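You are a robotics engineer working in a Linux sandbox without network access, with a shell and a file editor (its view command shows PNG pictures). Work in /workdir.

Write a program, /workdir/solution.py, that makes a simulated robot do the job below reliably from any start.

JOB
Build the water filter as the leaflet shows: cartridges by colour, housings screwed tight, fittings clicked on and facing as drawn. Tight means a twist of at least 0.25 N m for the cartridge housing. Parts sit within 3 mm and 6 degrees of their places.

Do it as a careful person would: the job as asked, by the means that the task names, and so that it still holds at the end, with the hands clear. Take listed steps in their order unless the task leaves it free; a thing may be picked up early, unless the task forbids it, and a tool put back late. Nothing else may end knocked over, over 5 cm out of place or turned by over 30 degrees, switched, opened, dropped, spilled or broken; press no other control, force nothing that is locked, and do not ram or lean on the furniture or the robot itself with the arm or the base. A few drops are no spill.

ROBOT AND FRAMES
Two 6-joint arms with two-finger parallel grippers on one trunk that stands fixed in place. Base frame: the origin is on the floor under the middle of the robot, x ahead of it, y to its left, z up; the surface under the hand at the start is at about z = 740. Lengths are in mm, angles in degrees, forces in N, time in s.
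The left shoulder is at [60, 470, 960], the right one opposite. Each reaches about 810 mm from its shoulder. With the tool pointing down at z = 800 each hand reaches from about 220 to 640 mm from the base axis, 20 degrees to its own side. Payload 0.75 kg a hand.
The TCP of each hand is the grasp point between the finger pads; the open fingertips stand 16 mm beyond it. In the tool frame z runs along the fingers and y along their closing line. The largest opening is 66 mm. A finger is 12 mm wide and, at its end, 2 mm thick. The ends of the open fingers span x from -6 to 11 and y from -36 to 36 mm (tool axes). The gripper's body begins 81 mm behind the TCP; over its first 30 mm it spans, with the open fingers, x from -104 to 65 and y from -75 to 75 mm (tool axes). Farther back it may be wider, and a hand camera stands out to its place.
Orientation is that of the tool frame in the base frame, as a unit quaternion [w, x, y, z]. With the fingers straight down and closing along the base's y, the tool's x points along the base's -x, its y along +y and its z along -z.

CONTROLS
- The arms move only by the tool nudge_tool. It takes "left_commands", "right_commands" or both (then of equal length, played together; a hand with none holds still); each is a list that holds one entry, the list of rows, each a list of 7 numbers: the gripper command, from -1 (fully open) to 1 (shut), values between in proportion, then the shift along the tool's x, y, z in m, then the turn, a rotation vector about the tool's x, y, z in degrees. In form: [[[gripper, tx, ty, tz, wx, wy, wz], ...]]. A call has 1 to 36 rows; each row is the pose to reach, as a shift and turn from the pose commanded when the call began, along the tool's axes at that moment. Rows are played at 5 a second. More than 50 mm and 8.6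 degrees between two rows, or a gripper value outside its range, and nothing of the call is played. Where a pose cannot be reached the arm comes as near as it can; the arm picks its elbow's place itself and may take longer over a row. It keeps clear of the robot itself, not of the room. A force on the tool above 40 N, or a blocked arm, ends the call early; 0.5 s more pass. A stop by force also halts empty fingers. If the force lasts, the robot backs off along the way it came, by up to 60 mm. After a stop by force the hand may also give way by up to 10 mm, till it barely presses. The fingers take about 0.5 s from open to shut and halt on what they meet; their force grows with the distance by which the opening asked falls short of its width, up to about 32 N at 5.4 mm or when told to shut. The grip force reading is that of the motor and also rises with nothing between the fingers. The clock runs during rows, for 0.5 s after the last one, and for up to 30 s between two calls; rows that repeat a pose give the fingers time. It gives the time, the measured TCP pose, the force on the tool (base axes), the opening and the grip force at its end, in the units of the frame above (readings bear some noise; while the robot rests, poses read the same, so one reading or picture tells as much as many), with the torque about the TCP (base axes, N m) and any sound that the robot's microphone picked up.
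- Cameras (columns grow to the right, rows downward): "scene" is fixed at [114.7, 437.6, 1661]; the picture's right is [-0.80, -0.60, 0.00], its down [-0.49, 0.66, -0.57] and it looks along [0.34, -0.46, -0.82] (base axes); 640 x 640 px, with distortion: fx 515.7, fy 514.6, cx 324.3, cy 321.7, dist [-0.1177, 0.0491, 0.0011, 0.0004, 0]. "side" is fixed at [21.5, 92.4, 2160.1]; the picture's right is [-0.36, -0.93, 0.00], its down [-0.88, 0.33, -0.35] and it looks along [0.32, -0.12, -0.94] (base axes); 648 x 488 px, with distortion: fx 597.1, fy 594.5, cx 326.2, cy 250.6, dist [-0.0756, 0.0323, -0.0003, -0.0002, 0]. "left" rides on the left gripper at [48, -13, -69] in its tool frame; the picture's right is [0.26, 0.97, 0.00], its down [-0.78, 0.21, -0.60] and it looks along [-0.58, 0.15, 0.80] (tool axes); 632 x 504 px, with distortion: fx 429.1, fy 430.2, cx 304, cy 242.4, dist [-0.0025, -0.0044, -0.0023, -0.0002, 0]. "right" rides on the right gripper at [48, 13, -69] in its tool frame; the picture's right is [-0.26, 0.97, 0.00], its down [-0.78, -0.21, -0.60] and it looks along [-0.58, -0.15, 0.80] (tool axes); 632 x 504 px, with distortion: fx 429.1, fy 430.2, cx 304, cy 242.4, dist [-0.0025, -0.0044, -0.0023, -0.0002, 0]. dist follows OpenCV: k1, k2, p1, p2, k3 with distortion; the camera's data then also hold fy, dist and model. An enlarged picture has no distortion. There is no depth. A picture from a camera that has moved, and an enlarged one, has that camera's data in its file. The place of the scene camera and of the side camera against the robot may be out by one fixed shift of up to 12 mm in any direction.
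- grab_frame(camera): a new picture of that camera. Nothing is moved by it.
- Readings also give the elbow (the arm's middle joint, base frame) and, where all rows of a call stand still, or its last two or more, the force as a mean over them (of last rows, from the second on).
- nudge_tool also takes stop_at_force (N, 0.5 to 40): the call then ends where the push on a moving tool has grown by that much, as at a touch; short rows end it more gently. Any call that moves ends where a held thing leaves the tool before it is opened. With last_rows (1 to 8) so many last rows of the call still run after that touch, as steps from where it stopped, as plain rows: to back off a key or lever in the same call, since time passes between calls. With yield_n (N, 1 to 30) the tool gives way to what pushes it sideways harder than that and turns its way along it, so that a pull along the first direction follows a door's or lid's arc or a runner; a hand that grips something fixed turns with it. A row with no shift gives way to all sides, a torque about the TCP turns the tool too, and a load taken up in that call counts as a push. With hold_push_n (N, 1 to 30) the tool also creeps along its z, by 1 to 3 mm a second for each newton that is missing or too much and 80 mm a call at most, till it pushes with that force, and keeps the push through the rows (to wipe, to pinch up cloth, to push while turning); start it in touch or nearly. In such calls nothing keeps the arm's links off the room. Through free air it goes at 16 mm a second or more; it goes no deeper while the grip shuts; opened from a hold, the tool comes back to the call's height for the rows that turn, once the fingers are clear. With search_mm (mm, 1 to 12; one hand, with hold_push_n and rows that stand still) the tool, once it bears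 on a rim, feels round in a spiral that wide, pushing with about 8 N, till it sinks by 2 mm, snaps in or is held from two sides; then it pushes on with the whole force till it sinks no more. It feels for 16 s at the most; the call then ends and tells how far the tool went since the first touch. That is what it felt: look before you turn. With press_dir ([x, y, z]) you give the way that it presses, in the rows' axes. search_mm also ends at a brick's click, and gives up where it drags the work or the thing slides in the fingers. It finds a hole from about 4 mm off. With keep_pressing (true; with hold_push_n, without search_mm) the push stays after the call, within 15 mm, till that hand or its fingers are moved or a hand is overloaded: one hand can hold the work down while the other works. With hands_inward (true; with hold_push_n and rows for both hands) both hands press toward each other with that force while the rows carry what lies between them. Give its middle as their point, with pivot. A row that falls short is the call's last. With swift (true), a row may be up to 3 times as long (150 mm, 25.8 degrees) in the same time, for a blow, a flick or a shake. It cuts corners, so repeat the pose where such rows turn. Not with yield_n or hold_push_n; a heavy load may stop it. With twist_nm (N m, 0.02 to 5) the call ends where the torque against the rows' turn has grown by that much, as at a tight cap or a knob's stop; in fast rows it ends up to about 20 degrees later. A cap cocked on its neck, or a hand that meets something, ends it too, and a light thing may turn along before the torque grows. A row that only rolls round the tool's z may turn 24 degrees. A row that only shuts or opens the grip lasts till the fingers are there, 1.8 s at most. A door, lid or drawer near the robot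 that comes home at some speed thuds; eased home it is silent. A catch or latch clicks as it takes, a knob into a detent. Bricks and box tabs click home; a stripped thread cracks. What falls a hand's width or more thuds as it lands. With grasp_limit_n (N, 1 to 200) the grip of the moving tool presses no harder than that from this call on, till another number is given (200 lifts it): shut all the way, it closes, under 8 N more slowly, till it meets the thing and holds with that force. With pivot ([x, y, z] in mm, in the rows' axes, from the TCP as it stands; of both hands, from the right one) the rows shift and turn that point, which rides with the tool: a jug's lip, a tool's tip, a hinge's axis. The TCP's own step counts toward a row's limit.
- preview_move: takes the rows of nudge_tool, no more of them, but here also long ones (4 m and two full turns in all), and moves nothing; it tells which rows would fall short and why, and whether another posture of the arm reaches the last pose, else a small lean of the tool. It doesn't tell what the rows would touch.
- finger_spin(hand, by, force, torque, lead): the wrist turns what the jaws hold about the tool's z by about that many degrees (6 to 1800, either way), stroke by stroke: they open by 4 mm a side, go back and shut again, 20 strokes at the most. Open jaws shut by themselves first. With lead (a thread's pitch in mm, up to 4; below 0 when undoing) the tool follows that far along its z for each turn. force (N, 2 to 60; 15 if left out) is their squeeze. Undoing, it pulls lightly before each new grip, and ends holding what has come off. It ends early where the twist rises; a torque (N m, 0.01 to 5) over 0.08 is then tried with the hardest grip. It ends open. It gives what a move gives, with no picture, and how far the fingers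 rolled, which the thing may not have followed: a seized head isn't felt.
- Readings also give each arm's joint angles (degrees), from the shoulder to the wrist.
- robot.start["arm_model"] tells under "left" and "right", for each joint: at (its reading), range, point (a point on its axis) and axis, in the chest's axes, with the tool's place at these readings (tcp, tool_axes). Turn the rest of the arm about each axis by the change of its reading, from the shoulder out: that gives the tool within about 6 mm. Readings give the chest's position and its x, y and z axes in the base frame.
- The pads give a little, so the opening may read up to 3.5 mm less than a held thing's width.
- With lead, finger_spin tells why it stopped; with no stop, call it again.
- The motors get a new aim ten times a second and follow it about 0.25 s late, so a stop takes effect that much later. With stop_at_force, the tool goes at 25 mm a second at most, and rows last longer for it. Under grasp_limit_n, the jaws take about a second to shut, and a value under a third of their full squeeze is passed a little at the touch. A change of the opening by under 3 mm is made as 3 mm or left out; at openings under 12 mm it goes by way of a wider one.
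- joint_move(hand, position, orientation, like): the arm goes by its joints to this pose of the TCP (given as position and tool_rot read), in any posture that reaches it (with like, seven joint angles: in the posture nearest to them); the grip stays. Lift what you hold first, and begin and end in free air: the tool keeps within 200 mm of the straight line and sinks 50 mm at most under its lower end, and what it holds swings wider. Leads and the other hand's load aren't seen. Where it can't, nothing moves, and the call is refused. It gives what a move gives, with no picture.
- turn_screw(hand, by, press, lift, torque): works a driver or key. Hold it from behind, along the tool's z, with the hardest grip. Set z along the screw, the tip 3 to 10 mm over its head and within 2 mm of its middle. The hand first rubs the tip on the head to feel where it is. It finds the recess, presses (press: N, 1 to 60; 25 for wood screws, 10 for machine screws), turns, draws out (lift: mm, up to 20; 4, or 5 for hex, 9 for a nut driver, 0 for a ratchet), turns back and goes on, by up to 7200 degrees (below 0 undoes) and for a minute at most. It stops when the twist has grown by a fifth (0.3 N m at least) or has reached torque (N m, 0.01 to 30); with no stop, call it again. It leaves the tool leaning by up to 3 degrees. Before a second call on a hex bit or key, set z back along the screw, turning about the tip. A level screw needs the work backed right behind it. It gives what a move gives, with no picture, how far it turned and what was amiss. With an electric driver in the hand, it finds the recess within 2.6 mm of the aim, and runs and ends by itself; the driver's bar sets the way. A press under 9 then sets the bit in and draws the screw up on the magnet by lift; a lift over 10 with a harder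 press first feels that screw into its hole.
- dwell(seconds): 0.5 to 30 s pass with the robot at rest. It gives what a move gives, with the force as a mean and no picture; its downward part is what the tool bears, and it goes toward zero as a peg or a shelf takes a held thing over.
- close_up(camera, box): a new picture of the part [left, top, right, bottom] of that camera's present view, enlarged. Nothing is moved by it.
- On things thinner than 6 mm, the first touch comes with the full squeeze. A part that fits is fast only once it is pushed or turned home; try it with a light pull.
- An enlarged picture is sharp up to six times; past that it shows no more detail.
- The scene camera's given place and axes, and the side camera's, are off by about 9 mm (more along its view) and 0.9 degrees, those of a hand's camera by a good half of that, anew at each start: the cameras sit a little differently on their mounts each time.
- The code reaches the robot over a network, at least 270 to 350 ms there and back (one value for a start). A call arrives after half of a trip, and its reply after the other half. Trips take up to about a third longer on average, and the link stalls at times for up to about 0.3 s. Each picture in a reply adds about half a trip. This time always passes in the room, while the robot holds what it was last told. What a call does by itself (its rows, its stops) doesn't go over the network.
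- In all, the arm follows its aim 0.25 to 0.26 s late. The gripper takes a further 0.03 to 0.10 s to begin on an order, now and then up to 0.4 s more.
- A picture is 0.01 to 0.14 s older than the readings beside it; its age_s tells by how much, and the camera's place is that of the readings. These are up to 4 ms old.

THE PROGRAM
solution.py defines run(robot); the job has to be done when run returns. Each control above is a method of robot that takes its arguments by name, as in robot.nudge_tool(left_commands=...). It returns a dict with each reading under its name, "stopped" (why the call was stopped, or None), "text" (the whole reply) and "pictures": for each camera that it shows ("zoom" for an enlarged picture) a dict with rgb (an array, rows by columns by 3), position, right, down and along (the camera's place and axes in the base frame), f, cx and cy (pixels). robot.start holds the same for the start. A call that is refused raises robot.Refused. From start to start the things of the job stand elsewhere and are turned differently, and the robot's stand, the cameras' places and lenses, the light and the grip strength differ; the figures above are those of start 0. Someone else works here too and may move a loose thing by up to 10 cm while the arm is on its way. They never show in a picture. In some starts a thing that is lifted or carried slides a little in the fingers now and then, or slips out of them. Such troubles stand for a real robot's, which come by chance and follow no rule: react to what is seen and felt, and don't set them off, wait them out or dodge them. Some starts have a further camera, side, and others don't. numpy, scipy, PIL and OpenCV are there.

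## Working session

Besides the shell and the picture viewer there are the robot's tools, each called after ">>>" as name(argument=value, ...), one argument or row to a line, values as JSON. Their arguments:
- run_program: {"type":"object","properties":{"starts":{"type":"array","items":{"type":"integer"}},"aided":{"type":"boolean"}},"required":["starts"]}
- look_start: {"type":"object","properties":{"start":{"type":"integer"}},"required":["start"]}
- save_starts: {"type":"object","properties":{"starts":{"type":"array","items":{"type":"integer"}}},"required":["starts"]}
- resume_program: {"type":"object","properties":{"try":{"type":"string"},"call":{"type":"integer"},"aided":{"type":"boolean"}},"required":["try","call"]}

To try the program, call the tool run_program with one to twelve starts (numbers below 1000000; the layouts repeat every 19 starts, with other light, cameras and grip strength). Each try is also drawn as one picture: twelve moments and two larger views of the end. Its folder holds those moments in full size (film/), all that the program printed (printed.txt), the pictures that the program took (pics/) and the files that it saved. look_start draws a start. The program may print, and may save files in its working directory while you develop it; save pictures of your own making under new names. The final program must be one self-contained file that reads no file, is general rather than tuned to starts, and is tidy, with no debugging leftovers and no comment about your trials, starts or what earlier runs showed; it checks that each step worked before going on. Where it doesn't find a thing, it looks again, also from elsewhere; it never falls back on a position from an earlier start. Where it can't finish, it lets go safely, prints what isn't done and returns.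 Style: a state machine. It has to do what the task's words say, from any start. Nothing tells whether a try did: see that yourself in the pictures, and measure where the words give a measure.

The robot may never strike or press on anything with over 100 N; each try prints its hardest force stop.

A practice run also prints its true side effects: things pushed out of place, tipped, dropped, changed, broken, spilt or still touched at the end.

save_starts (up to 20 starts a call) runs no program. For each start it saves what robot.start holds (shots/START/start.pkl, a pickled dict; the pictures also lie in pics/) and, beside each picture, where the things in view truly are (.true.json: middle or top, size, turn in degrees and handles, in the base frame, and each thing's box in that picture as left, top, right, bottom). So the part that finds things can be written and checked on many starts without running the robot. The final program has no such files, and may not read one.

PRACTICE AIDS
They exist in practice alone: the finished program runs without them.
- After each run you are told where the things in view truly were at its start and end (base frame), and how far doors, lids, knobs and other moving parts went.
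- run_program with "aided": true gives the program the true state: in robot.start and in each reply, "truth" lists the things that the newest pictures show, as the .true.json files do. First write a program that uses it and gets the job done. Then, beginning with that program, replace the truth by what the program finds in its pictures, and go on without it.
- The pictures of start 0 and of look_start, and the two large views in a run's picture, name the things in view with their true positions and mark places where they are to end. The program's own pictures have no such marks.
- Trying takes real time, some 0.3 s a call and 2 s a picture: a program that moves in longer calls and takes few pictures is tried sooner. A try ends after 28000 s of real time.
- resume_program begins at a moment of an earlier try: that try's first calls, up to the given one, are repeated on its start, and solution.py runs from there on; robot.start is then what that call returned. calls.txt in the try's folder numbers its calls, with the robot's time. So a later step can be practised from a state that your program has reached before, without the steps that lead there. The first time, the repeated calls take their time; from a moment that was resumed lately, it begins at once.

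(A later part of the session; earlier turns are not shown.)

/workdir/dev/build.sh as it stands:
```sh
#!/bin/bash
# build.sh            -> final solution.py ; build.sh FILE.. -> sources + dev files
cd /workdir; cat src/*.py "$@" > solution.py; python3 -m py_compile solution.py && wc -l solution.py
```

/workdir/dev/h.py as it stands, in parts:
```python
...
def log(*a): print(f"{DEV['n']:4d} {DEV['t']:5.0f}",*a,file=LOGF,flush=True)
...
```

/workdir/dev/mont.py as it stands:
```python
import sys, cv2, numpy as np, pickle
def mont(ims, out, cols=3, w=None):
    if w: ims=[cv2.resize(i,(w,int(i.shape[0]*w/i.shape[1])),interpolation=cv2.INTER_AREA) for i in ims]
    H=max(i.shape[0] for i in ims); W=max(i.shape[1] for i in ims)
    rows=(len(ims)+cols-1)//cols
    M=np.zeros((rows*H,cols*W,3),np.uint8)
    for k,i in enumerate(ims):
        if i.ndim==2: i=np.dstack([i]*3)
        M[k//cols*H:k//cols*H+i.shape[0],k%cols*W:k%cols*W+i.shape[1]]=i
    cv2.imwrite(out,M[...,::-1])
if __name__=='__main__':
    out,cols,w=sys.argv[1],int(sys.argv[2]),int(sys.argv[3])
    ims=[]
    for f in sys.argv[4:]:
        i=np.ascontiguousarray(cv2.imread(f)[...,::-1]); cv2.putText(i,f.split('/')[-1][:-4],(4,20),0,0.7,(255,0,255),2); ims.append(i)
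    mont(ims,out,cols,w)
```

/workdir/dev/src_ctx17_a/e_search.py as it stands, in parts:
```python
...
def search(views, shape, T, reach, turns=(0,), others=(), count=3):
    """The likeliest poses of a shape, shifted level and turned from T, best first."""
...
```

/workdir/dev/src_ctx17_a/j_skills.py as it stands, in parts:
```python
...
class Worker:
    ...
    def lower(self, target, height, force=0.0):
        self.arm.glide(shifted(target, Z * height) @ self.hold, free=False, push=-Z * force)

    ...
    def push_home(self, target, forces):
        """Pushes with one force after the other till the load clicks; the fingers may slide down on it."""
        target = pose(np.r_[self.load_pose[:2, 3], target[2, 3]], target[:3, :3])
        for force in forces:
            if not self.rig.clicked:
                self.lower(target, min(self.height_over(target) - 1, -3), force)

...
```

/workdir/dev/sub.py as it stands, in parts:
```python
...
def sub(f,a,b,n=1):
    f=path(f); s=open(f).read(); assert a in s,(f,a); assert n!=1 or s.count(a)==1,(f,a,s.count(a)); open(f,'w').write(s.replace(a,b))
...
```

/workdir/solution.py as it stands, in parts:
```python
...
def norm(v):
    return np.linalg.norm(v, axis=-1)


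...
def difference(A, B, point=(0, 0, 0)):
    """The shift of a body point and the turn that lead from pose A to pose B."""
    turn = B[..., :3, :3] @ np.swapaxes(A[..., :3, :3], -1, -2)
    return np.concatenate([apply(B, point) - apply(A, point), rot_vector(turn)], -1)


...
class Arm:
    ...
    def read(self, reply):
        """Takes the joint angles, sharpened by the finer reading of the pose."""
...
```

View /workdir/runs/062_start117/film/11_3857s.png

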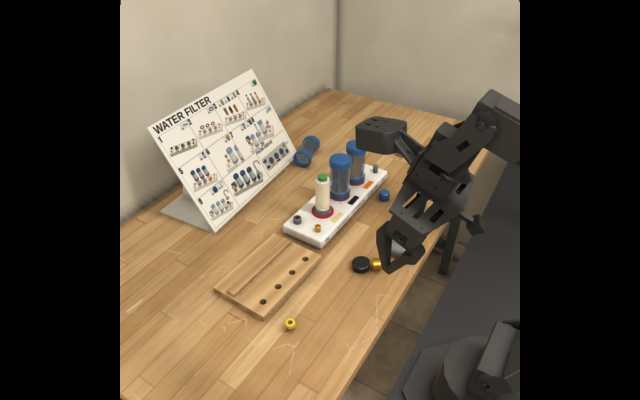

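>>> run_program(
  starts=[134,135,136,137,138,139,140,141],
)

```text
start 134: the program ran to its end; ended at 2581 s after 1047 calls; force stops 0; side effects: none; picture: runs/063_start134/film.png
truly, at the start (base frame, mm): water filter base middle [475.0, -112.0, 770.0], turned -86.0 degrees; housing seal middle [562.0, 333.0, 766.0], turned -103.0 degrees; sediment cartridge middle [334.0, 100.0, 782.0], turned 41.0 degrees; cartridge plug middle [616.0, 71.0, 750.0], turned 173.0 degrees; housing seal middle [547.0, 267.0, 766.0], turned -103.0 degrees; carbon cartridge middle [278.0, 32.0, 782.0], turned -9.0 degrees; cartridge plug middle [395.0, 271.0, 750.0], turned 67.0 degrees; housing seal middle [531.0, 201.0, 766.0], turned -103.0 degrees; resin cartridge middle [367.0, 174.0, 782.0], turned -112.0 degrees; cartridge plug middle [351.0, -23.0, 750.0], turned -143.0 degrees; inlet strainer middle [307.0, 203.0, 751.0], turned -156.0 degrees; chrome collar middle [320.0, -436.0, 744.0], turned 66.0 degrees; chrome collar middle [290.0, -268.0, 744.0], turned -60.0 degrees; cartridge housing middle [603.0, -371.0, 768.0], turned -92.0 degrees; cartridge housing middle [655.0, -497.0, 768.0], turned -160.0 degrees; cartridge housing middle [502.0, -347.0, 796.0], turned -96.0 degrees
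truly, at the end (base frame, mm): water filter base middle [468.0, -114.0, 770.0], turned -87.0 degrees; housing seal middle [464.0, -30.0, 772.0], turned 118.0 degrees; sediment cartridge middle [464.0, -30.0, 827.0], turned 23.0 degrees; cartridge plug middle [472.0, -198.0, 870.0], turned 156.0 degrees; housing seal middle [472.0, -198.0, 772.0], turned 42.0 degrees; carbon cartridge middle [468.0, -114.0, 827.0], turned 14.0 degrees; housing seal middle [468.0, -114.0, 772.0], turned -59.0 degrees; resin cartridge middle [472.0, -198.0, 827.0], turned -101.0 degrees; cartridge plug middle [465.0, -30.0, 870.0], turned -90.0 degrees; inlet strainer middle [491.0, 39.0, 783.0], turned 90.0 degrees; chrome collar middle [445.0, -268.0, 774.0], turned -102.0 degrees; chrome collar middle [505.0, -265.0, 774.0], turned 155.0 degrees; cartridge housing middle [468.0, -114.0, 831.0], turned -174.0 degrees; cartridge housing middle [472.0, -198.0, 831.0], turned -94.0 degrees; cartridge housing middle [464.0, -31.0, 831.0], turned -92.0 degrees; inlet elbow middle [491.0, 47.0, 792.0], turned -88.0 degrees
Setback: the plug does not sit right.
A housing is tight with 0.80 N m.
A housing is tight with 0.64 N m.
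A housing is tight with 0.50 N m.
The elbow has clicked on, 0.1 degrees off its line.
The gauge has clicked on, 0.4 degrees off its line.
The faucet has clicked on, 1.6 degrees off its line.
The water filter is built.
seated 19 of 19 calls 1047

start 135: the program ran to its end; ended at 2864 s after 1219 calls; force stops 0; side effects: none; picture: runs/063_start135/film.png
truly, at the start (base frame, mm): water filter base middle [540.0, 0.0, 770.0], turned -90.0 degrees; housing seal middle [589.0, 420.0, 766.0], turned -70.0 degrees; sediment cartridge middle [448.0, 234.0, 782.0], turned 110.0 degrees; cartridge plug middle [350.0, 323.0, 750.0], turned 119.0 degrees; housing seal middle [612.0, 356.0, 766.0], turned -70.0 degrees; carbon cartridge middle [336.0, 159.0, 782.0], turned 112.0 degrees; cartridge plug middle [420.0, 436.0, 750.0], turned 4.0 degrees; housing seal middle [635.0, 292.0, 766.0], turned -70.0 degrees; resin cartridge middle [330.0, 401.0, 782.0], turned 150.0 degrees; cartridge plug middle [387.0, 104.0, 750.0], turned 102.0 degrees; inlet strainer middle [415.0, 306.0, 751.0], turned -17.0 degrees; chrome collar middle [323.0, -59.0, 744.0], turned -80.0 degrees; chrome collar middle [415.0, -89.0, 744.0], turned 157.0 degrees; cartridge housing middle [603.0, -257.0, 768.0], turned 78.0 degrees; cartridge housing middle [653.0, -423.0, 768.0], turned -179.0 degrees; cartridge housing middle [501.0, -232.0, 768.0], turned -11.0 degrees
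truly, at the end (base frame, mm): water filter base middle [537.0, -1.0, 770.0], turned -91.0 degrees; housing seal middle [536.0, -86.0, 772.0], turned -71.0 degrees; sediment cartridge middle [537.0, 82.0, 827.0], turned 149.0 degrees; cartridge plug middle [537.0, 82.0, 870.0], turned -162.0 degrees; housing seal middle [537.0, -1.0, 772.0], turned -57.0 degrees; carbon cartridge middle [537.0, -1.0, 827.0], turned -178.0 degrees; cartridge plug middle [537.0, -2.0, 870.0], turned -133.0 degrees; housing seal middle [537.0, 82.0, 772.0], turned -103.0 degrees; resin cartridge middle [536.0, -86.0, 827.0], turned 153.0 degrees; cartridge plug middle [536.0, -85.0, 870.0], turned 84.0 degrees; inlet strainer middle [568.0, 150.0, 783.0], turned 83.0 degrees; chrome collar middle [565.0, -154.0, 774.0], turned 30.0 degrees; chrome collar middle [505.0, -153.0, 774.0], turned -153.0 degrees; cartridge housing middle [537.0, 83.0, 831.0], turned 170.0 degrees; cartridge housing middle [537.0, -1.0, 831.0], turned 172.0 degrees; cartridge housing middle [536.0, -85.0, 831.0], turned -116.0 degrees
Setback: stopped in row 9 (left hand): the held thing left the tool; the commanded pose is now the measured one.
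A housing is tight with 0.66 N m.
A housing is tight with 0.43 N m.
A housing is tight with 0.55 N m.
The elbow has clicked on, 1.0 degrees off its line.
The gauge has clicked on, 0.0 degrees off its line.
Setback: the faucet is not where it was.
Setback: the hand is held up.
The faucet has clicked on, 0.3 degrees off its line.
The water filter is built.
seated 19 of 19 calls 1219

start 136: the program ran to its end; ended at 2732 s after 1147 calls; force stops 0; side effects: none; picture: runs/063_start136/film.png
truly, at the start (base frame, mm): water filter base middle [540.0, 50.0, 770.0], turned -90.0 degrees; housing seal middle [564.0, 426.0, 766.0], turned -92.0 degrees; sediment cartridge middle [386.0, 279.0, 782.0], turned -96.0 degrees; cartridge plug middle [633.0, 529.0, 750.0], turned 112.0 degrees; housing seal middle [562.0, 358.0, 766.0], turned -92.0 degrees; carbon cartridge middle [380.0, 121.0, 782.0], turned -83.0 degrees; cartridge plug middle [323.0, 395.0, 750.0], turned 0.0 degrees; housing seal middle [560.0, 290.0, 766.0], turned -92.0 degrees; resin cartridge middle [423.0, 350.0, 782.0], turned -30.0 degrees; cartridge plug middle [437.0, 188.0, 750.0], turned 31.0 degrees; inlet strainer middle [417.0, 451.0, 751.0], turned -6.0 degrees; chrome collar middle [315.0, -30.0, 744.0], turned 29.0 degrees; chrome collar middle [346.0, -254.0, 744.0], turned 80.0 degrees; cartridge housing middle [671.0, -147.0, 768.0], turned -76.0 degrees; cartridge housing middle [675.0, -308.0, 768.0], turned 157.0 degrees; cartridge housing middle [520.0, -209.0, 768.0], turned -35.0 degrees
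truly, at the end (base frame, mm): water filter base middle [539.0, 48.0, 770.0], turned -91.0 degrees; housing seal middle [538.0, -36.0, 772.0], turned -79.0 degrees; sediment cartridge middle [540.0, 132.0, 827.0], turned -126.0 degrees; cartridge plug middle [540.0, 49.0, 870.0], turned 51.0 degrees; housing seal middle [539.0, 48.0, 772.0], turned 140.0 degrees; carbon cartridge middle [539.0, 49.0, 827.0], turned 17.0 degrees; cartridge plug middle [541.0, 132.0, 870.0], turned -80.0 degrees; housing seal middle [540.0, 132.0, 772.0], turned -81.0 degrees; resin cartridge middle [538.0, -35.0, 827.0], turned 62.0 degrees; cartridge plug middle [539.0, -35.0, 870.0], turned 42.0 degrees; chrome collar middle [508.0, -103.0, 774.0], turned 136.0 degrees; chrome collar middle [568.0, -104.0, 774.0], turned -155.0 degrees; cartridge housing middle [540.0, 132.0, 831.0], turned -111.0 degrees; cartridge housing middle [538.0, -36.0, 831.0], turned -180.0 degrees; cartridge housing middle [539.0, 48.0, 831.0], turned 175.0 degrees; inlet elbow middle [571.0, 208.0, 792.0], turned -90.0 degrees
A housing is tight with 0.39 N m.
A housing is tight with 0.45 N m.
A housing is tight with 0.55 N m.
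The elbow has clicked on, 0.8 degrees off its line.
The gauge has clicked on, 0.2 degrees off its line.
The faucet has clicked on, 0.2 degrees off its line.
The water filter is built.
seated 19 of 19 calls 1147

start 137: the program ran to its end; ended at 3024 s after 1204 calls; force stops 0; side effects: none; picture: runs/063_start137/film.png
truly, at the start (base frame, mm): water filter base middle [490.0, -200.0, 770.0], turned -90.0 degrees; housing seal middle [521.0, 242.0, 766.0], turned -90.0 degrees; sediment cartridge middle [298.0, 69.0, 782.0], turned 114.0 degrees; cartridge plug middle [601.0, 107.0, 750.0], turned -84.0 degrees; housing seal middle [521.0, 174.0, 766.0], turned -90.0 degrees; carbon cartridge middle [315.0, -26.0, 782.0], turned -178.0 degrees; cartridge plug middle [371.0, 221.0, 750.0], turned 22.0 degrees; housing seal middle [521.0, 106.0, 766.0], turned -90.0 degrees; resin cartridge middle [369.0, 92.0, 782.0], turned -80.0 degrees; cartridge plug middle [346.0, 145.0, 750.0], turned 102.0 degrees; inlet strainer middle [637.0, 21.0, 751.0], turned 43.0 degrees; chrome collar middle [433.0, -644.0, 744.0], turned -147.0 degrees; chrome collar middle [588.0, -279.0, 744.0], turned 170.0 degrees; cartridge housing middle [648.0, -446.0, 768.0], turned 76.0 degrees; cartridge housing middle [668.0, -546.0, 768.0], turned -152.0 degrees; cartridge housing middle [463.0, -435.0, 796.0], turned -71.0 degrees
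truly, at the end (base frame, mm): water filter base middle [485.0, -203.0, 770.0], turned -91.0 degrees; housing seal middle [485.0, -202.0, 772.0], turned 12.0 degrees; sediment cartridge middle [486.0, -119.0, 827.0], turned 84.0 degrees; cartridge plug middle [484.0, -286.0, 870.0], turned -13.0 degrees; housing seal middle [485.0, -119.0, 772.0], turned -82.0 degrees; carbon cartridge middle [485.0, -203.0, 827.0], turned -98.0 degrees; housing seal middle [484.0, -287.0, 772.0], turned -105.0 degrees; resin cartridge middle [484.0, -286.0, 827.0], turned -80.0 degrees; cartridge plug middle [486.0, -119.0, 870.0], turned 82.0 degrees; inlet strainer middle [516.0, -51.0, 783.0], turned 12.0 degrees; chrome collar middle [514.0, -355.0, 774.0], turned -128.0 degrees; chrome collar middle [454.0, -354.0, 774.0], turned 131.0 degrees; cartridge housing middle [485.0, -203.0, 831.0], turned 175.0 degrees; cartridge housing middle [484.0, -287.0, 831.0], turned 179.0 degrees; cartridge housing middle [486.0, -119.0, 831.0], turned 0.0 degrees; inlet elbow middle [517.0, -43.0, 792.0], turned -91.0 degrees
Setback: the fingers missed the seal.
Setback: the seal is not where it was.
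A housing is tight with 0.86 N m.
A housing is tight with 0.43 N m.
A housing is tight with 1.03 N m.
The elbow has clicked on, 0.3 degrees off its line.
The gauge has clicked on, 0.8 degrees off its line.
The faucet has clicked on, 0.7 degrees off its line.
The water filter is built.
seated 19 of 19 calls 1204

start 138: the program ran to its end; ended at 2725 s after 1097 calls; force stops 1, the hardest at 40 N; side effects: none; picture: runs/063_start138/film.png
truly, at the start (base frame, mm): water filter base middle [583.0, -162.0, 770.0], turned 90.0 degrees; housing seal middle [593.0, 283.0, 766.0], turned -75.0 degrees; sediment cartridge middle [320.0, 103.0, 782.0], turned 86.0 degrees; cartridge plug middle [316.0, 166.0, 750.0], turned 147.0 degrees; housing seal middle [611.0, 218.0, 766.0], turned -75.0 degrees; carbon cartridge middle [423.0, 27.0, 782.0], turned -97.0 degrees; cartridge plug middle [414.0, 210.0, 750.0], turned 96.0 degrees; housing seal middle [628.0, 152.0, 766.0], turned -75.0 degrees; resin cartridge middle [302.0, 232.0, 782.0], turned 177.0 degrees; cartridge plug middle [488.0, -103.0, 750.0], turned 169.0 degrees; inlet strainer middle [426.0, -97.0, 751.0], turned -122.0 degrees; chrome collar middle [478.0, -261.0, 744.0], turned 57.0 degrees; chrome collar middle [361.0, -176.0, 744.0], turned -149.0 degrees; cartridge housing middle [691.0, -410.0, 796.0], turned -88.0 degrees; cartridge housing middle [662.0, -534.0, 768.0], turned -150.0 degrees; cartridge housing middle [596.0, -430.0, 796.0], turned -87.0 degrees
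truly, at the end (base frame, mm): water filter base middle [580.0, -163.0, 770.0], turned 91.0 degrees; housing seal middle [580.0, -79.0, 772.0], turned -98.0 degrees; sediment cartridge middle [581.0, -247.0, 827.0], turned 97.0 degrees; cartridge plug middle [581.0, -163.0, 870.0], turned 126.0 degrees; housing seal middle [580.0, -162.0, 772.0], turned -117.0 degrees; carbon cartridge middle [580.0, -163.0, 827.0], turned -106.0 degrees; cartridge plug middle [581.0, -247.0, 870.0], turned -32.0 degrees; housing seal middle [581.0, -247.0, 772.0], turned 2.0 degrees; resin cartridge middle [579.0, -79.0, 827.0], turned 107.0 degrees; cartridge plug middle [580.0, -79.0, 870.0], turned -120.0 degrees; inlet strainer middle [551.0, -316.0, 783.0], turned -133.0 degrees; chrome collar middle [548.0, -12.0, 774.0], turned 117.0 degrees; chrome collar middle [609.0, -11.0, 774.0], turned -128.0 degrees; cartridge housing middle [580.0, -163.0, 831.0], turned -118.0 degrees; cartridge housing middle [581.0, -247.0, 831.0], turned -109.0 degrees; cartridge housing middle [579.0, -79.0, 831.0], turned -86.0 degrees
A housing is tight with 0.75 N m.
A housing is tight with 0.51 N m.
A housing is tight with 0.93 N m.
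The gauge has clicked on, 0.3 degrees off its line.
The elbow has clicked on, 0.2 degrees off its line.
Setback: stopped in row 3 (left hand): the force on the tool passed its limit at 40 N (the readings are from after the stop); the commanded pose is now the measured one.
The faucet has clicked on, 1.3 degrees off its line.
The water filter is built.
seated 19 of 19 calls 1097

start 139: the program ran to its end; ended at 2814 s after 1166 calls; force stops 0; side effects: none; picture: runs/063_start139/film.png
truly, at the start (base frame, mm): water filter base middle [484.0, -99.0, 770.0], turned -90.0 degrees; housing seal middle [550.0, 308.0, 766.0], turned -95.0 degrees; sediment cartridge middle [353.0, 206.0, 782.0], turned 94.0 degrees; cartridge plug middle [337.0, 133.0, 750.0], turned 45.0 degrees; housing seal middle [544.0, 240.0, 766.0], turned -95.0 degrees; carbon cartridge middle [363.0, 71.0, 782.0], turned -160.0 degrees; cartridge plug middle [647.0, 249.0, 750.0], turned -17.0 degrees; housing seal middle [538.0, 172.0, 766.0], turned -95.0 degrees; resin cartridge middle [356.0, 278.0, 782.0], turned 144.0 degrees; cartridge plug middle [290.0, 101.0, 750.0], turned -64.0 degrees; inlet strainer middle [289.0, 6.0, 751.0], turned -154.0 degrees; chrome collar middle [593.0, -207.0, 744.0], turned 110.0 degrees; chrome collar middle [264.0, -154.0, 744.0], turned -46.0 degrees; cartridge housing middle [595.0, -316.0, 796.0], turned -67.0 degrees; cartridge housing middle [629.0, -432.0, 768.0], turned 162.0 degrees; cartridge housing middle [473.0, -345.0, 796.0], turned -92.0 degrees
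truly, at the end (base frame, mm): water filter base middle [478.0, -102.0, 770.0], turned -90.0 degrees; housing seal middle [477.0, -18.0, 772.0], turned -82.0 degrees; sediment cartridge middle [478.0, -18.0, 827.0], turned 15.0 degrees; cartridge plug middle [478.0, -101.0, 870.0], turned 27.0 degrees; housing seal middle [478.0, -102.0, 772.0], turned -74.0 degrees; carbon cartridge middle [478.0, -102.0, 827.0], turned -180.0 degrees; cartridge plug middle [478.0, -186.0, 870.0], turned -65.0 degrees; housing seal middle [478.0, -186.0, 772.0], turned 174.0 degrees; resin cartridge middle [478.0, -186.0, 827.0], turned 129.0 degrees; cartridge plug middle [478.0, -18.0, 870.0], turned -123.0 degrees; inlet strainer middle [507.0, 50.0, 783.0], turned -124.0 degrees; chrome collar middle [449.0, -254.0, 774.0], turned 30.0 degrees; chrome collar middle [509.0, -254.0, 774.0], turned -15.0 degrees; cartridge housing middle [478.0, -18.0, 831.0], turned -50.0 degrees; cartridge housing middle [478.0, -186.0, 831.0], turned -62.0 degrees; cartridge housing middle [478.0, -102.0, 831.0], turned 131.0 degrees
Setback: stopped in row 6 (right hand): the held thing left the tool; the commanded pose is now the measured one.
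A housing is tight with 0.79 N m.
A housing is tight with 0.87 N m.
Setback: the housing is slipping from the fingers.
A housing is tight with 0.62 N m.
The elbow has clicked on, 0.8 degrees off its line.
The gauge has clicked on, 0.7 degrees off its line.
The faucet has clicked on, 1.0 degrees off its line.
The water filter is built.
seated 19 of 19 calls 1166

start 140: the program ran to its end; ended at 2467 s after 1050 calls; force stops 0; side effects: none; picture: runs/063_start140/film.png
truly, at the start (base frame, mm): water filter base middle [490.0, -200.0, 770.0], turned -90.0 degrees; housing seal middle [525.0, 243.0, 766.0], turned -84.0 degrees; sediment cartridge middle [271.0, 18.0, 782.0], turned -65.0 degrees; cartridge plug middle [302.0, 131.0, 750.0], turned -137.0 degrees; housing seal middle [532.0, 175.0, 766.0], turned -84.0 degrees; carbon cartridge middle [343.0, -26.0, 782.0], turned 10.0 degrees; cartridge plug middle [308.0, 78.0, 750.0], turned -137.0 degrees; housing seal middle [540.0, 108.0, 766.0], turned -84.0 degrees; resin cartridge middle [390.0, 51.0, 782.0], turned 155.0 degrees; cartridge plug middle [349.0, 192.0, 750.0], turned -136.0 degrees; inlet strainer middle [391.0, -18.0, 751.0], turned 99.0 degrees; chrome collar middle [378.0, -265.0, 744.0], turned -69.0 degrees; chrome collar middle [387.0, -189.0, 744.0], turned 39.0 degrees; cartridge housing middle [668.0, -453.0, 768.0], turned -110.0 degrees; cartridge housing middle [470.0, -647.0, 768.0], turned 123.0 degrees; cartridge housing middle [445.0, -448.0, 768.0], turned -176.0 degrees
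truly, at the end (base frame, mm): water filter base middle [484.0, -202.0, 770.0], turned -91.0 degrees; housing seal middle [486.0, -117.0, 772.0], turned -80.0 degrees; sediment cartridge middle [486.0, -118.0, 827.0], turned -46.0 degrees; cartridge plug middle [485.0, -201.0, 870.0], turned 103.0 degrees; housing seal middle [484.0, -202.0, 772.0], turned -155.0 degrees; carbon cartridge middle [485.0, -201.0, 827.0], turned 19.0 degrees; cartridge plug middle [486.0, -118.0, 870.0], turned 120.0 degrees; housing seal middle [483.0, -286.0, 772.0], turned 139.0 degrees; resin cartridge middle [484.0, -285.0, 827.0], turned 74.0 degrees; cartridge plug middle [484.0, -285.0, 870.0], turned 124.0 degrees; inlet strainer middle [517.0, -50.0, 783.0], turned 147.0 degrees; chrome collar middle [453.0, -353.0, 774.0], turned -1.0 degrees; chrome collar middle [513.0, -354.0, 774.0], turned 109.0 degrees; cartridge housing middle [484.0, -202.0, 831.0], turned 169.0 degrees; cartridge housing middle [486.0, -118.0, 831.0], turned 137.0 degrees; cartridge housing middle [483.0, -286.0, 831.0], turned -52.0 degrees
A housing is tight with 0.61 N m.
A housing is tight with 0.98 N m.
A housing is tight with 0.55 N m.
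The elbow has clicked on, 0.3 degrees off its line.
The gauge has clicked on, 0.3 degrees off its line.
Setback: the collar is not where it was.
The faucet has clicked on, 0.1 degrees off its line.
The water filter is built.
seated 19 of 19 calls 1050

start 141: the program ran to its end; ended at 2373 s after 960 calls; force stops 0; side effects: none; picture: runs/063_start141/film.png
truly, at the start (base frame, mm): water filter base middle [490.0, 0.0, 770.0], turned -90.0 degrees; housing seal middle [530.0, 400.0, 766.0], turned -87.0 degrees; sediment cartridge middle [283.0, 218.0, 782.0], turned -47.0 degrees; cartridge plug middle [505.0, 475.0, 750.0], turned 99.0 degrees; housing seal middle [533.0, 332.0, 766.0], turned -87.0 degrees; carbon cartridge middle [365.0, 133.0, 782.0], turned 51.0 degrees; cartridge plug middle [359.0, 455.0, 750.0], turned 101.0 degrees; housing seal middle [536.0, 264.0, 766.0], turned -87.0 degrees; resin cartridge middle [392.0, 315.0, 782.0], turned -94.0 degrees; cartridge plug middle [732.0, 392.0, 750.0], turned -20.0 degrees; inlet strainer middle [308.0, 48.0, 751.0], turned 114.0 degrees; chrome collar middle [359.0, 62.0, 744.0], turned 94.0 degrees; chrome collar middle [356.0, -435.0, 744.0], turned -122.0 degrees; cartridge housing middle [564.0, -252.0, 768.0], turned -19.0 degrees; cartridge housing middle [583.0, -399.0, 768.0], turned 106.0 degrees; cartridge housing middle [390.0, -226.0, 796.0], turned -90.0 degrees
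truly, at the end (base frame, mm): water filter base middle [488.0, -1.0, 770.0], turned -91.0 degrees; housing seal middle [487.0, -2.0, 772.0], turned 112.0 degrees; sediment cartridge middle [489.0, 82.0, 827.0], turned 60.0 degrees; cartridge plug middle [489.0, -2.0, 870.0], turned -103.0 degrees; housing seal middle [489.0, 83.0, 772.0], turned -94.0 degrees; carbon cartridge middle [488.0, -1.0, 827.0], turned -71.0 degrees; housing seal middle [487.0, -86.0, 772.0], turned -46.0 degrees; resin cartridge middle [487.0, -86.0, 827.0], turned 15.0 degrees; cartridge plug middle [487.0, -85.0, 870.0], turned -74.0 degrees; inlet strainer middle [520.0, 150.0, 783.0], turned -162.0 degrees; chrome collar middle [456.0, -153.0, 774.0], turned 94.0 degrees; chrome collar middle [516.0, -154.0, 774.0], turned 57.0 degrees; cartridge housing middle [486.0, -85.0, 831.0], turned -111.0 degrees; cartridge housing middle [489.0, 83.0, 831.0], turned 179.0 degrees; cartridge housing middle [488.0, -1.0, 831.0], turned -141.0 degrees; inlet elbow middle [520.0, 158.0, 792.0], turned -91.0 degrees
A housing is tight with 0.47 N m.
A housing is tight with 0.57 N m.
A housing is tight with 0.81 N m.
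The elbow has clicked on, 0.4 degrees off its line.
The gauge has clicked on, 0.1 degrees off its line.
The faucet has clicked on, 0.5 degrees off its line.
The water filter is built.
seated 19 of 19 calls 960
```

```bash
cd /workdir; grep -h AUDIT runs/063_*/log.txt | cut -c1-150 | awk '{printf "%s | ", $0; if (NR%4==0) print ""}' | sed 's/ \+/ /g' | cut -c1-420; echo; n=$(grep -n "passed its limit" runs/063_start138/log.txt | head -1 | cut -d: -f1); sed -n "$((n-14)),$((n+14))p" runs/063_start138/log.txt | cut -c1-170; echo; n=$(grep -n "held up" runs/063_start135/log.txt | head -1 | cut -d: -f1); sed -n "$((n-8)),$((n+8))p" runs/063_start135/log.txt | cut -c1-170; python3 dev/mont.py v/a.png 4 400 $(for s in 134 135 136 137 138 139 140 141; do ls runs/063_start$s/film/11_*.png; done)
```

```text
1036 2531 AUDIT cap q0.78 s0.98 [ 0.4 0.1 -0.3 2.6 -0.7 -0. ] | 1036 2531 AUDIT faucet q0.80 s3.12 [ 0.2 -0.9 0.1 -0.2 0.1 -0.7] | 1046 2568 AUDIT gauge q0.75 s3.82 [-0.3 0.4 -0.2 0.6 0.5 -0.7] | 1046 2568 AUDIT elbow q0.91 s3.44 [-0. 1.1 0.7 0.2 -0.9 -0.2] | 
1206 2810 AUDIT cap q0.84 s0.96 [ 0.1 0.5 -0.6 2.2 1.1 -0. ] | 1206 2810 AUDIT faucet q0.76 s3.38 [ 0.1 -0.1 -0.3 0.2 0.5 -0.1] | 1217 2847 AUDIT gauge q0.79 s3.96 [ 0.8 -0.6 -0.5 -0.1 0.4 -0.6] | 1217 2847 AUDIT elbow q0.88 s3.15 [ 0.8 -0.6 -0.6 0.1 0.2 -0.7] | 
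1136 2684 AUDIT cap q0.83 s1.00 [-1.1 -1.5 0.9 -1. 1.9 -0. ] | 1136 2684 AUDIT faucet q0.77 s3.01 [-0.7 -1.7 0.6 -0.2 0.8 0.1] | 1146 2719 AUDIT gauge q0.81 s4.00 [ 0.6 -0.1 -1. -0.1 0.3 -0.7] | 1146 2719 AUDIT elbow q0.88 s3.01 [ 0.6 -0.1 -1. -0.2 0.1 0. ] | 
1194 2982 AUDIT cap q0.77 s0.99 [-0.2 -0.8 -0.8 0.7 2. 0. ] | 1194 2982 AUDIT faucet q0.76 s2.43 [ 1.1 -1. -0.1 -0.1 -0. 0.3] | 1203 3009 AUDIT gauge q0.75 s2.91 [ 0.4 0.1 -1.3 -0.3 0.3 0.4] | 1203 3009 AUDIT elbow q0.88 s3.09 [ 0.6 0.4 -1.3 0.1 -0.5 0. ] | 
1087 2685 AUDIT cap q0.85 s0.49 [-1.4 -0.4 -2.3 -0.2 2.1 0. ] | 1087 2685 AUDIT faucet q0.77 s3.33 [-0.8 -0. -0.6 -0.4 0.4 1.3] | 1096 2713 AUDIT gauge q0.88 s3.78 [-0.2 1.3 -1.7 -0. 0.3 0.2] | 1096 2713 AUDIT elbow q0.86 s3.96 [-0.2 1.2 -1.5 -0.4 -0.1 -0.1] | 
1155 2768 AUDIT cap q0.86 s0.94 [-0.7 0.1 -0.4 1.1 3.9 -0. ] | 1155 2768 AUDIT faucet q0.79 s2.84 [ 0.2 -0.1 -0.5 0.1 0.6 -0.5] | 1165 2802 AUDIT gauge q0.78 s3.64 [-0.1 -0.4 -0.5 0. 0.1 -0.2] | 1165 2802 AUDIT elbow q0.87 s3.12 [ 0.2 -0. -0.7 0.1 -0.1 0.4] | 
1041 2425 AUDIT cap q0.78 s0.90 [-0.8 -0.1 0.4 1.1 0.9 0. ] | 1041 2425 AUDIT faucet q0.75 s2.60 [-0.9 -0.9 0.9 -0.1 0.3 -0.1] | 1049 2451 AUDIT gauge q0.79 s3.00 [ 0.4 -0.2 -0.7 -0.3 -0.2 -0.3] | 1049 2451 AUDIT elbow q0.87 s2.97 [ 1.2 0.1 -0.4 0. -0.7 -0.4] | 
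 949 2323 AUDIT cap q0.87 s1.00 [-0.3 0.4 0.1 0.8 1. -0. ] | 949 2323 AUDIT faucet q0.78 s3.06 [ 0.1 -0.2 -0.1 -0.1 0.1 -0.3] | 959 2360 AUDIT gauge q0.84 s4.00 [ 0.3 -0.6 -0.5 -0.1 -0.1 0.4] | 959 2360 AUDIT elbow q0.90 s2.68 [ 0.6 -0.2 -0.7 0.3 -0.6 -0.5] | 

 998  2453   lower 10.0 F0.0 [-0.5 -0.7 12.3 -0.  -0.   0.1] F [-0.4 -0.2  4.1] w 28.3
 999  2455   lower 4.5 F0.0 [ 0.4 -1.7 12.1 -0.4 -0.4  0.2] F [ 1.1 -1.   6.7] w 28.3
1001  2457   load cap q0.92 s0.88 [ 0.  -0.   0.  -0.1 -0.  -0. ] w 28.3
1001  2457   host base q0.97 s0.14 n1 [ 1.1 -0.3  0.   0.  -0.1  0. ]
1001  2457   rel [-0.  -0.5 23.7 -0.4 -0.   0.1]
1002  2459   bring [-0.7  1.3 18.3] miss [-1.  -0.5 -1.5  0.1  0.1 -0.2] n 1
1003  2461   lower 11.3 F0.0 [-0.7  0.  12.1  0.2  0.1 -0.2] F [-5.8  3.8  3.6] w 28.3
1004  2462   lower 5.8 F0.0 [ 1.1 -0.8 11.9 -0.2 -0.4 -0.2] F [-0.8 -0.4  5.8] w 28.3
1005  2471    !! stopped in row 6 (left hand): it sank and bears again, or is held from two sides; the commanded pose is now the measured one the left tool went since the
1005  2471   SEEK [-1.9 -0.6 -8.2]
1006  2472   lower -1.7 F0.0 [-0.8 -0.5  2.1 -0.3 -0.1  0.1] F [-12.6   9.4   5.2] w 28.1
1007  2474   lower -3.0 F12 [-0.6  0.5  1.4 -0.3  0.2  0. ] F [ 5.  -5.2 11.8] w 28.1
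1008  2476   lower -3.0 F17 [-2.2  2.5 -0.4  0.   1.   0.6] F [ 9.4 -6.9 16.1] w 28.1
1009  2477   lower -3.0 F21 [-5.   6.6 -6.   1.1  1.6  0.3] F [12.1 -7.9 21.7] w 28.1
1010  2479    !! stopped in row 3 (left hand): the force on the tool passed its limit at 40 N (the readings are from after the stop); the commanded pose is now the measur
1010  2479   lower -7.0 F25 [-15.3  14.1 -22.7   3.2   3.9  -0.4] F [-6.2  5.1  7.8] w 0.0
1010  2479 MISHAP mount stopped in row 3 (left hand): the force on the tool passed its limit at 40 N (the readings are from after the stop); the commanded pose is now the
1010  2479 RECOVER
1012  2482    !!  heard: snap
1012  2482   jaws 12.0 -> 11.7 [-0.8 -1.6  0.8]
1015  2489   jaws 66.0 -> 65.7 [-2.  -1.6  3.2]
1019  2501   locate q0.77 s0.39 [ 1.3 -1.3  0.3  0.1 -0.1 -0.2] moved
1019  2501 TRANSFER faucet right from [ 432. -656.  752.] tilt 96 at 39 lean 36 w 10.8 -> SEAT [547. -17. 779.] tilt 0 lean 60 cost 2.1
1022  2514   jaws 23 -> 22.9 [-0.1 -0.4 -0. ]
1024  2519   observe faucet q0.62 s0.39 n5 [ 0.5  3.3  0.  -0.1 -0.  -0.7]
1027  2527   jaws 0 -> 9.7 [ 0.9 -0.3  0. ]
1029  2529   load faucet q0.68/0.71 s0.43 [ 0.9 -0.8  0.1  0.8 -0.5 -0.6] w 9.7
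1032  2543   load faucet q0.69/0.70 s0.91 [ 0.7  2.1 -0.1 -0.1  1.4  0.9] w 9.7
1032  2543   host base q0.82 s0.26 n1 [ 1.   0.1 -0.1  0.  -0.2  0. ]

1018  2371 TRANSFER faucet right from [ 383. -119.  752.] tilt 97 at 40 lean 47 w 10.8 -> STAND [ 506. -327.  750.] tilt 0 lean 50 cost 10.6
1019  2402   jaws 23 -> 23.5 [-0.3  0.8 -2. ]
1021  2409   observe faucet q0.59 s0.44 n5 [0.3 1.  0.2 0.1 0.  0.3]
1026  2419   jaws 0 -> 9.8 [ 0.8  0.6 -0.6]
1028  2422   load faucet q0.59/0.65 s0.46 [-0.7 -0.6  0.8  1.1  0.4 -0.4] w 9.8
1030  2431   load faucet q0.50/0.74 s0.63 [ 0.5  2.1 -0.5  2.6 -0.7  1.5] w 9.8
1030  2431   host stand q0.93 s0.24 n1 [-0.3  2.8  0.4  0.   0.  -0. ]
1030  2431   rel [-2.4 -1.3 37.8  2.7 -0.8  1.7]
1032  2436 MISHAP set_down the hand is held up
1032  2436 RECOVER
1036  2445   load faucet q0.49/0.73 s0.41 [  3.9  -1.1 -15.3   1.8   2.9   0.1] w 9.8
1038  2450   bring [0. 0. 6.] miss [ 0.2 -1.   1.1 -0.2 -0.   0.1] n 2
1039  2452   lower -3.0 F0.0 [-0.8 -0.4 -3.5 -0.1 -0.  -0. ] F [-7.2 -1.6  2.6] w 9.8
1041  2455   jaws 23 -> 22.8 [0.8 0.  1. ]
1043  2457   observe faucet q0.65 s0.52 n5 [ 4.2 -5.7 -0.3 -0.1  0.1 -2.9]
1043  2457   cpu choose 16
1043  2457 TRANSFER faucet right from [ 680. -470.  751.] tilt 96 at 40 lean 46 w 10.8 -> STAND [ 506. -327.  750.] tilt 0 lean 50 cost 10.6
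```

View /workdir/v/a.png

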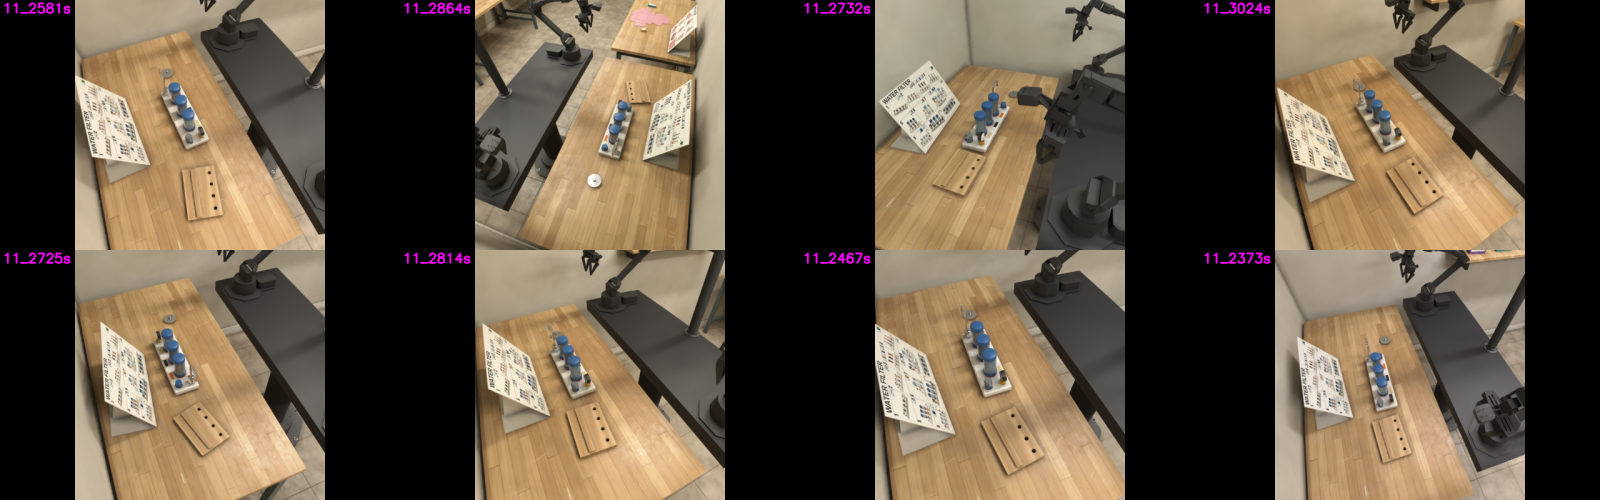

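```bash
cd /workdir; cat > dev/t83.py <<'E'
import glob,re,numpy as np,collections
S=collections.defaultdict(list)
for f in glob.glob('/workdir/runs/05[3-9]_*/log.txt')+glob.glob('/workdir/runs/06*/log.txt'):
    kind=None; seq=[]
    for l in list(open(f))+['TRANSFER x']:
        m=re.search(r'lower \S+ F(\d+) \[([^\]]*)\].* w ([\d.]+)',l)
        if m and int(m[1])>=12:
            v=np.array(m[2].split(),float); seq.append((int(m[1]),round(float(np.hypot(*v[:2])),1),float(v[2]),float(m[3])))
        if 'snap' in l and seq: seq.append('S')
        if 'TRANSFER' in l:
            if seq: S[kind].append((f.split('/')[3],seq))
            seq=[]; kind=l.split('TRANSFER')[1].split()[0]
for k,v in S.items():
    mx=[max(s[1] for s in seq if s!='S') for _,seq in v]; print(k,len(v),'lateral pct',np.percentile(mx,[50,90,100]).round(1),'pushes',collections.Counter(sum(s!='S' for s in seq) for _,seq in v).most_common())
    if k!='faucet':
        for (r,seq),m in zip(v,mx):
            if m>4.5: print('   ',r,seq)
E
python3 dev/t83.py | cut -c1-260
```

```text
faucet 49 lateral pct [1.6 3.3 6.4] pushes [(4, 13), (2, 9), (6, 7), (5, 7), (3, 6), (8, 4), (12, 2), (1, 1)]
cap 47 lateral pct [ 0.6  1.8 20.8] pushes [(2, 25), (1, 15), (3, 5), (4, 2)]
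    063_start138 [(12, 0.8, 1.4, 28.1), (17, 3.3, -0.4, 28.1), (21, 8.3, -6.0, 28.1), (25, 20.8, -22.7, 0.0), 'S']
elbow 2 lateral pct [0.6 0.8 0.9] pushes [(2, 1), (1, 1)]
```

```bash
cd /workdir/dev; python3 - <<'E'
from sub import sub
sub('src/j_skills.py','''        """Pushes with one force after the other till the load clicks; the fingers may slide down on it."""''','''        """Pushes with one force after the other till the load clicks; the fingers may slide down on it, not off it."""''')
sub('src/j_skills.py','''            if not self.rig.clicked:
                self.lower(target, min(''','''            if not self.rig.clicked and norm(difference(target, self.load_pose)[:2]) < 7.5:
                self.lower(target, min(''')
E
cd ..; dev/build.sh; python3 dev/unused.py; awk 'length>125' solution.py; python3 -c "import ast;ast.parse(open('solution.py').read())"; head -32 solution.py; grep -n "#" solution.py | grep -v "# -----" | cut -c1-150; grep -n -i "open(\|pickle\|truth\|debug\|trial\|earlier run\|start [0-9]" solution.py; grep -n "print(" solution.py | cut -c1-140; cp -r src dev/src_ctx17_b; cp solution.py dev/final_064.py
```

```text
2690 solution.py
once: ['__len__']
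attr never read: set()
candidates {'score'}
long lines 0 125
"""Builds the water filter of the leaflet with two arms.

Every thing of the kit has a model of edges, colours and solids. The hands' cameras find the base, the
errors of the arms' readings from it, and then the parts. For each seat of the leaflet a planner picks
arm and hold, with stopovers on the table where a part has to be stood up or passed to the other arm.
The state machine (class Job) goes

    survey -> choose -> pick -> carry -> mount -> release -> check or tighten -> accept -> choose ...

and by way of search, set_down, push, press, confirm, locate and recover where that is needed.

Lengths are in mm and angles in degrees. A pose is a 4 x 4 matrix.
"""
import re
from contextlib import suppress
from functools import lru_cache
from itertools import product

import cv2
import numpy as np
from scipy.optimize import least_squares
from scipy.spatial import ConvexHull
from scipy.spatial.transform import Rotation

TABLE = 740.0
X, Y, Z = np.eye(3)
HANDS = ("left", "right")


# ---------------------------------------------------------------- geometry

def norm(v):
192:# A tint is log(red / green), log(blue / green) and log brightness, all against the wood of the table.
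193:# A colour is a band between two tints: its ends, its half width and its range of brightness.
557:# The ways in which a thing can rest: upright first, then as (tilt, roll).
1541:# Where a thing may be gripped: point, closing lines, width, depth on the pads, cost.
1809:    # Getting about
1861:    # Looking closely
1974:    # Handling
2327:    # Finding things
2397:    # Choosing the next move
2509:    # Moving a thing
2661:    # Ending a move that went wrong, and the job
2315:                print(f"Setback: {mishap}.")
2323:            print("Not done: the base was not found, so nothing is built.")
2325:            print("Not done: " + ", ".join(undone) + "." if undone else "The water filter is built.")
2601:        print(f"A housing is tight with {twist:.2f} N m.")
2658:        print(f"The {thing.kind} has clicked on, {abs(seat.turn):.1f} degrees off its line.")
```

```bash
cd /workdir; sed -i 's/and by way of search, set_down, push, press, confirm, locate and recover where that is needed./and by way of search, fetch, set_down, push, press, confirm, locate and recover where that is needed./' src/a_geometry.py; dev/build.sh; sed -n 10p solution.py; cp solution.py dev/final_064.py; md5sum solution.py
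```

```text
2690 solution.py
and by way of search, fetch, set_down, push, press, confirm, locate and recover where that is needed.
9943a7fcc9618b9cbbe2ff6b7534efdd  solution.py
```

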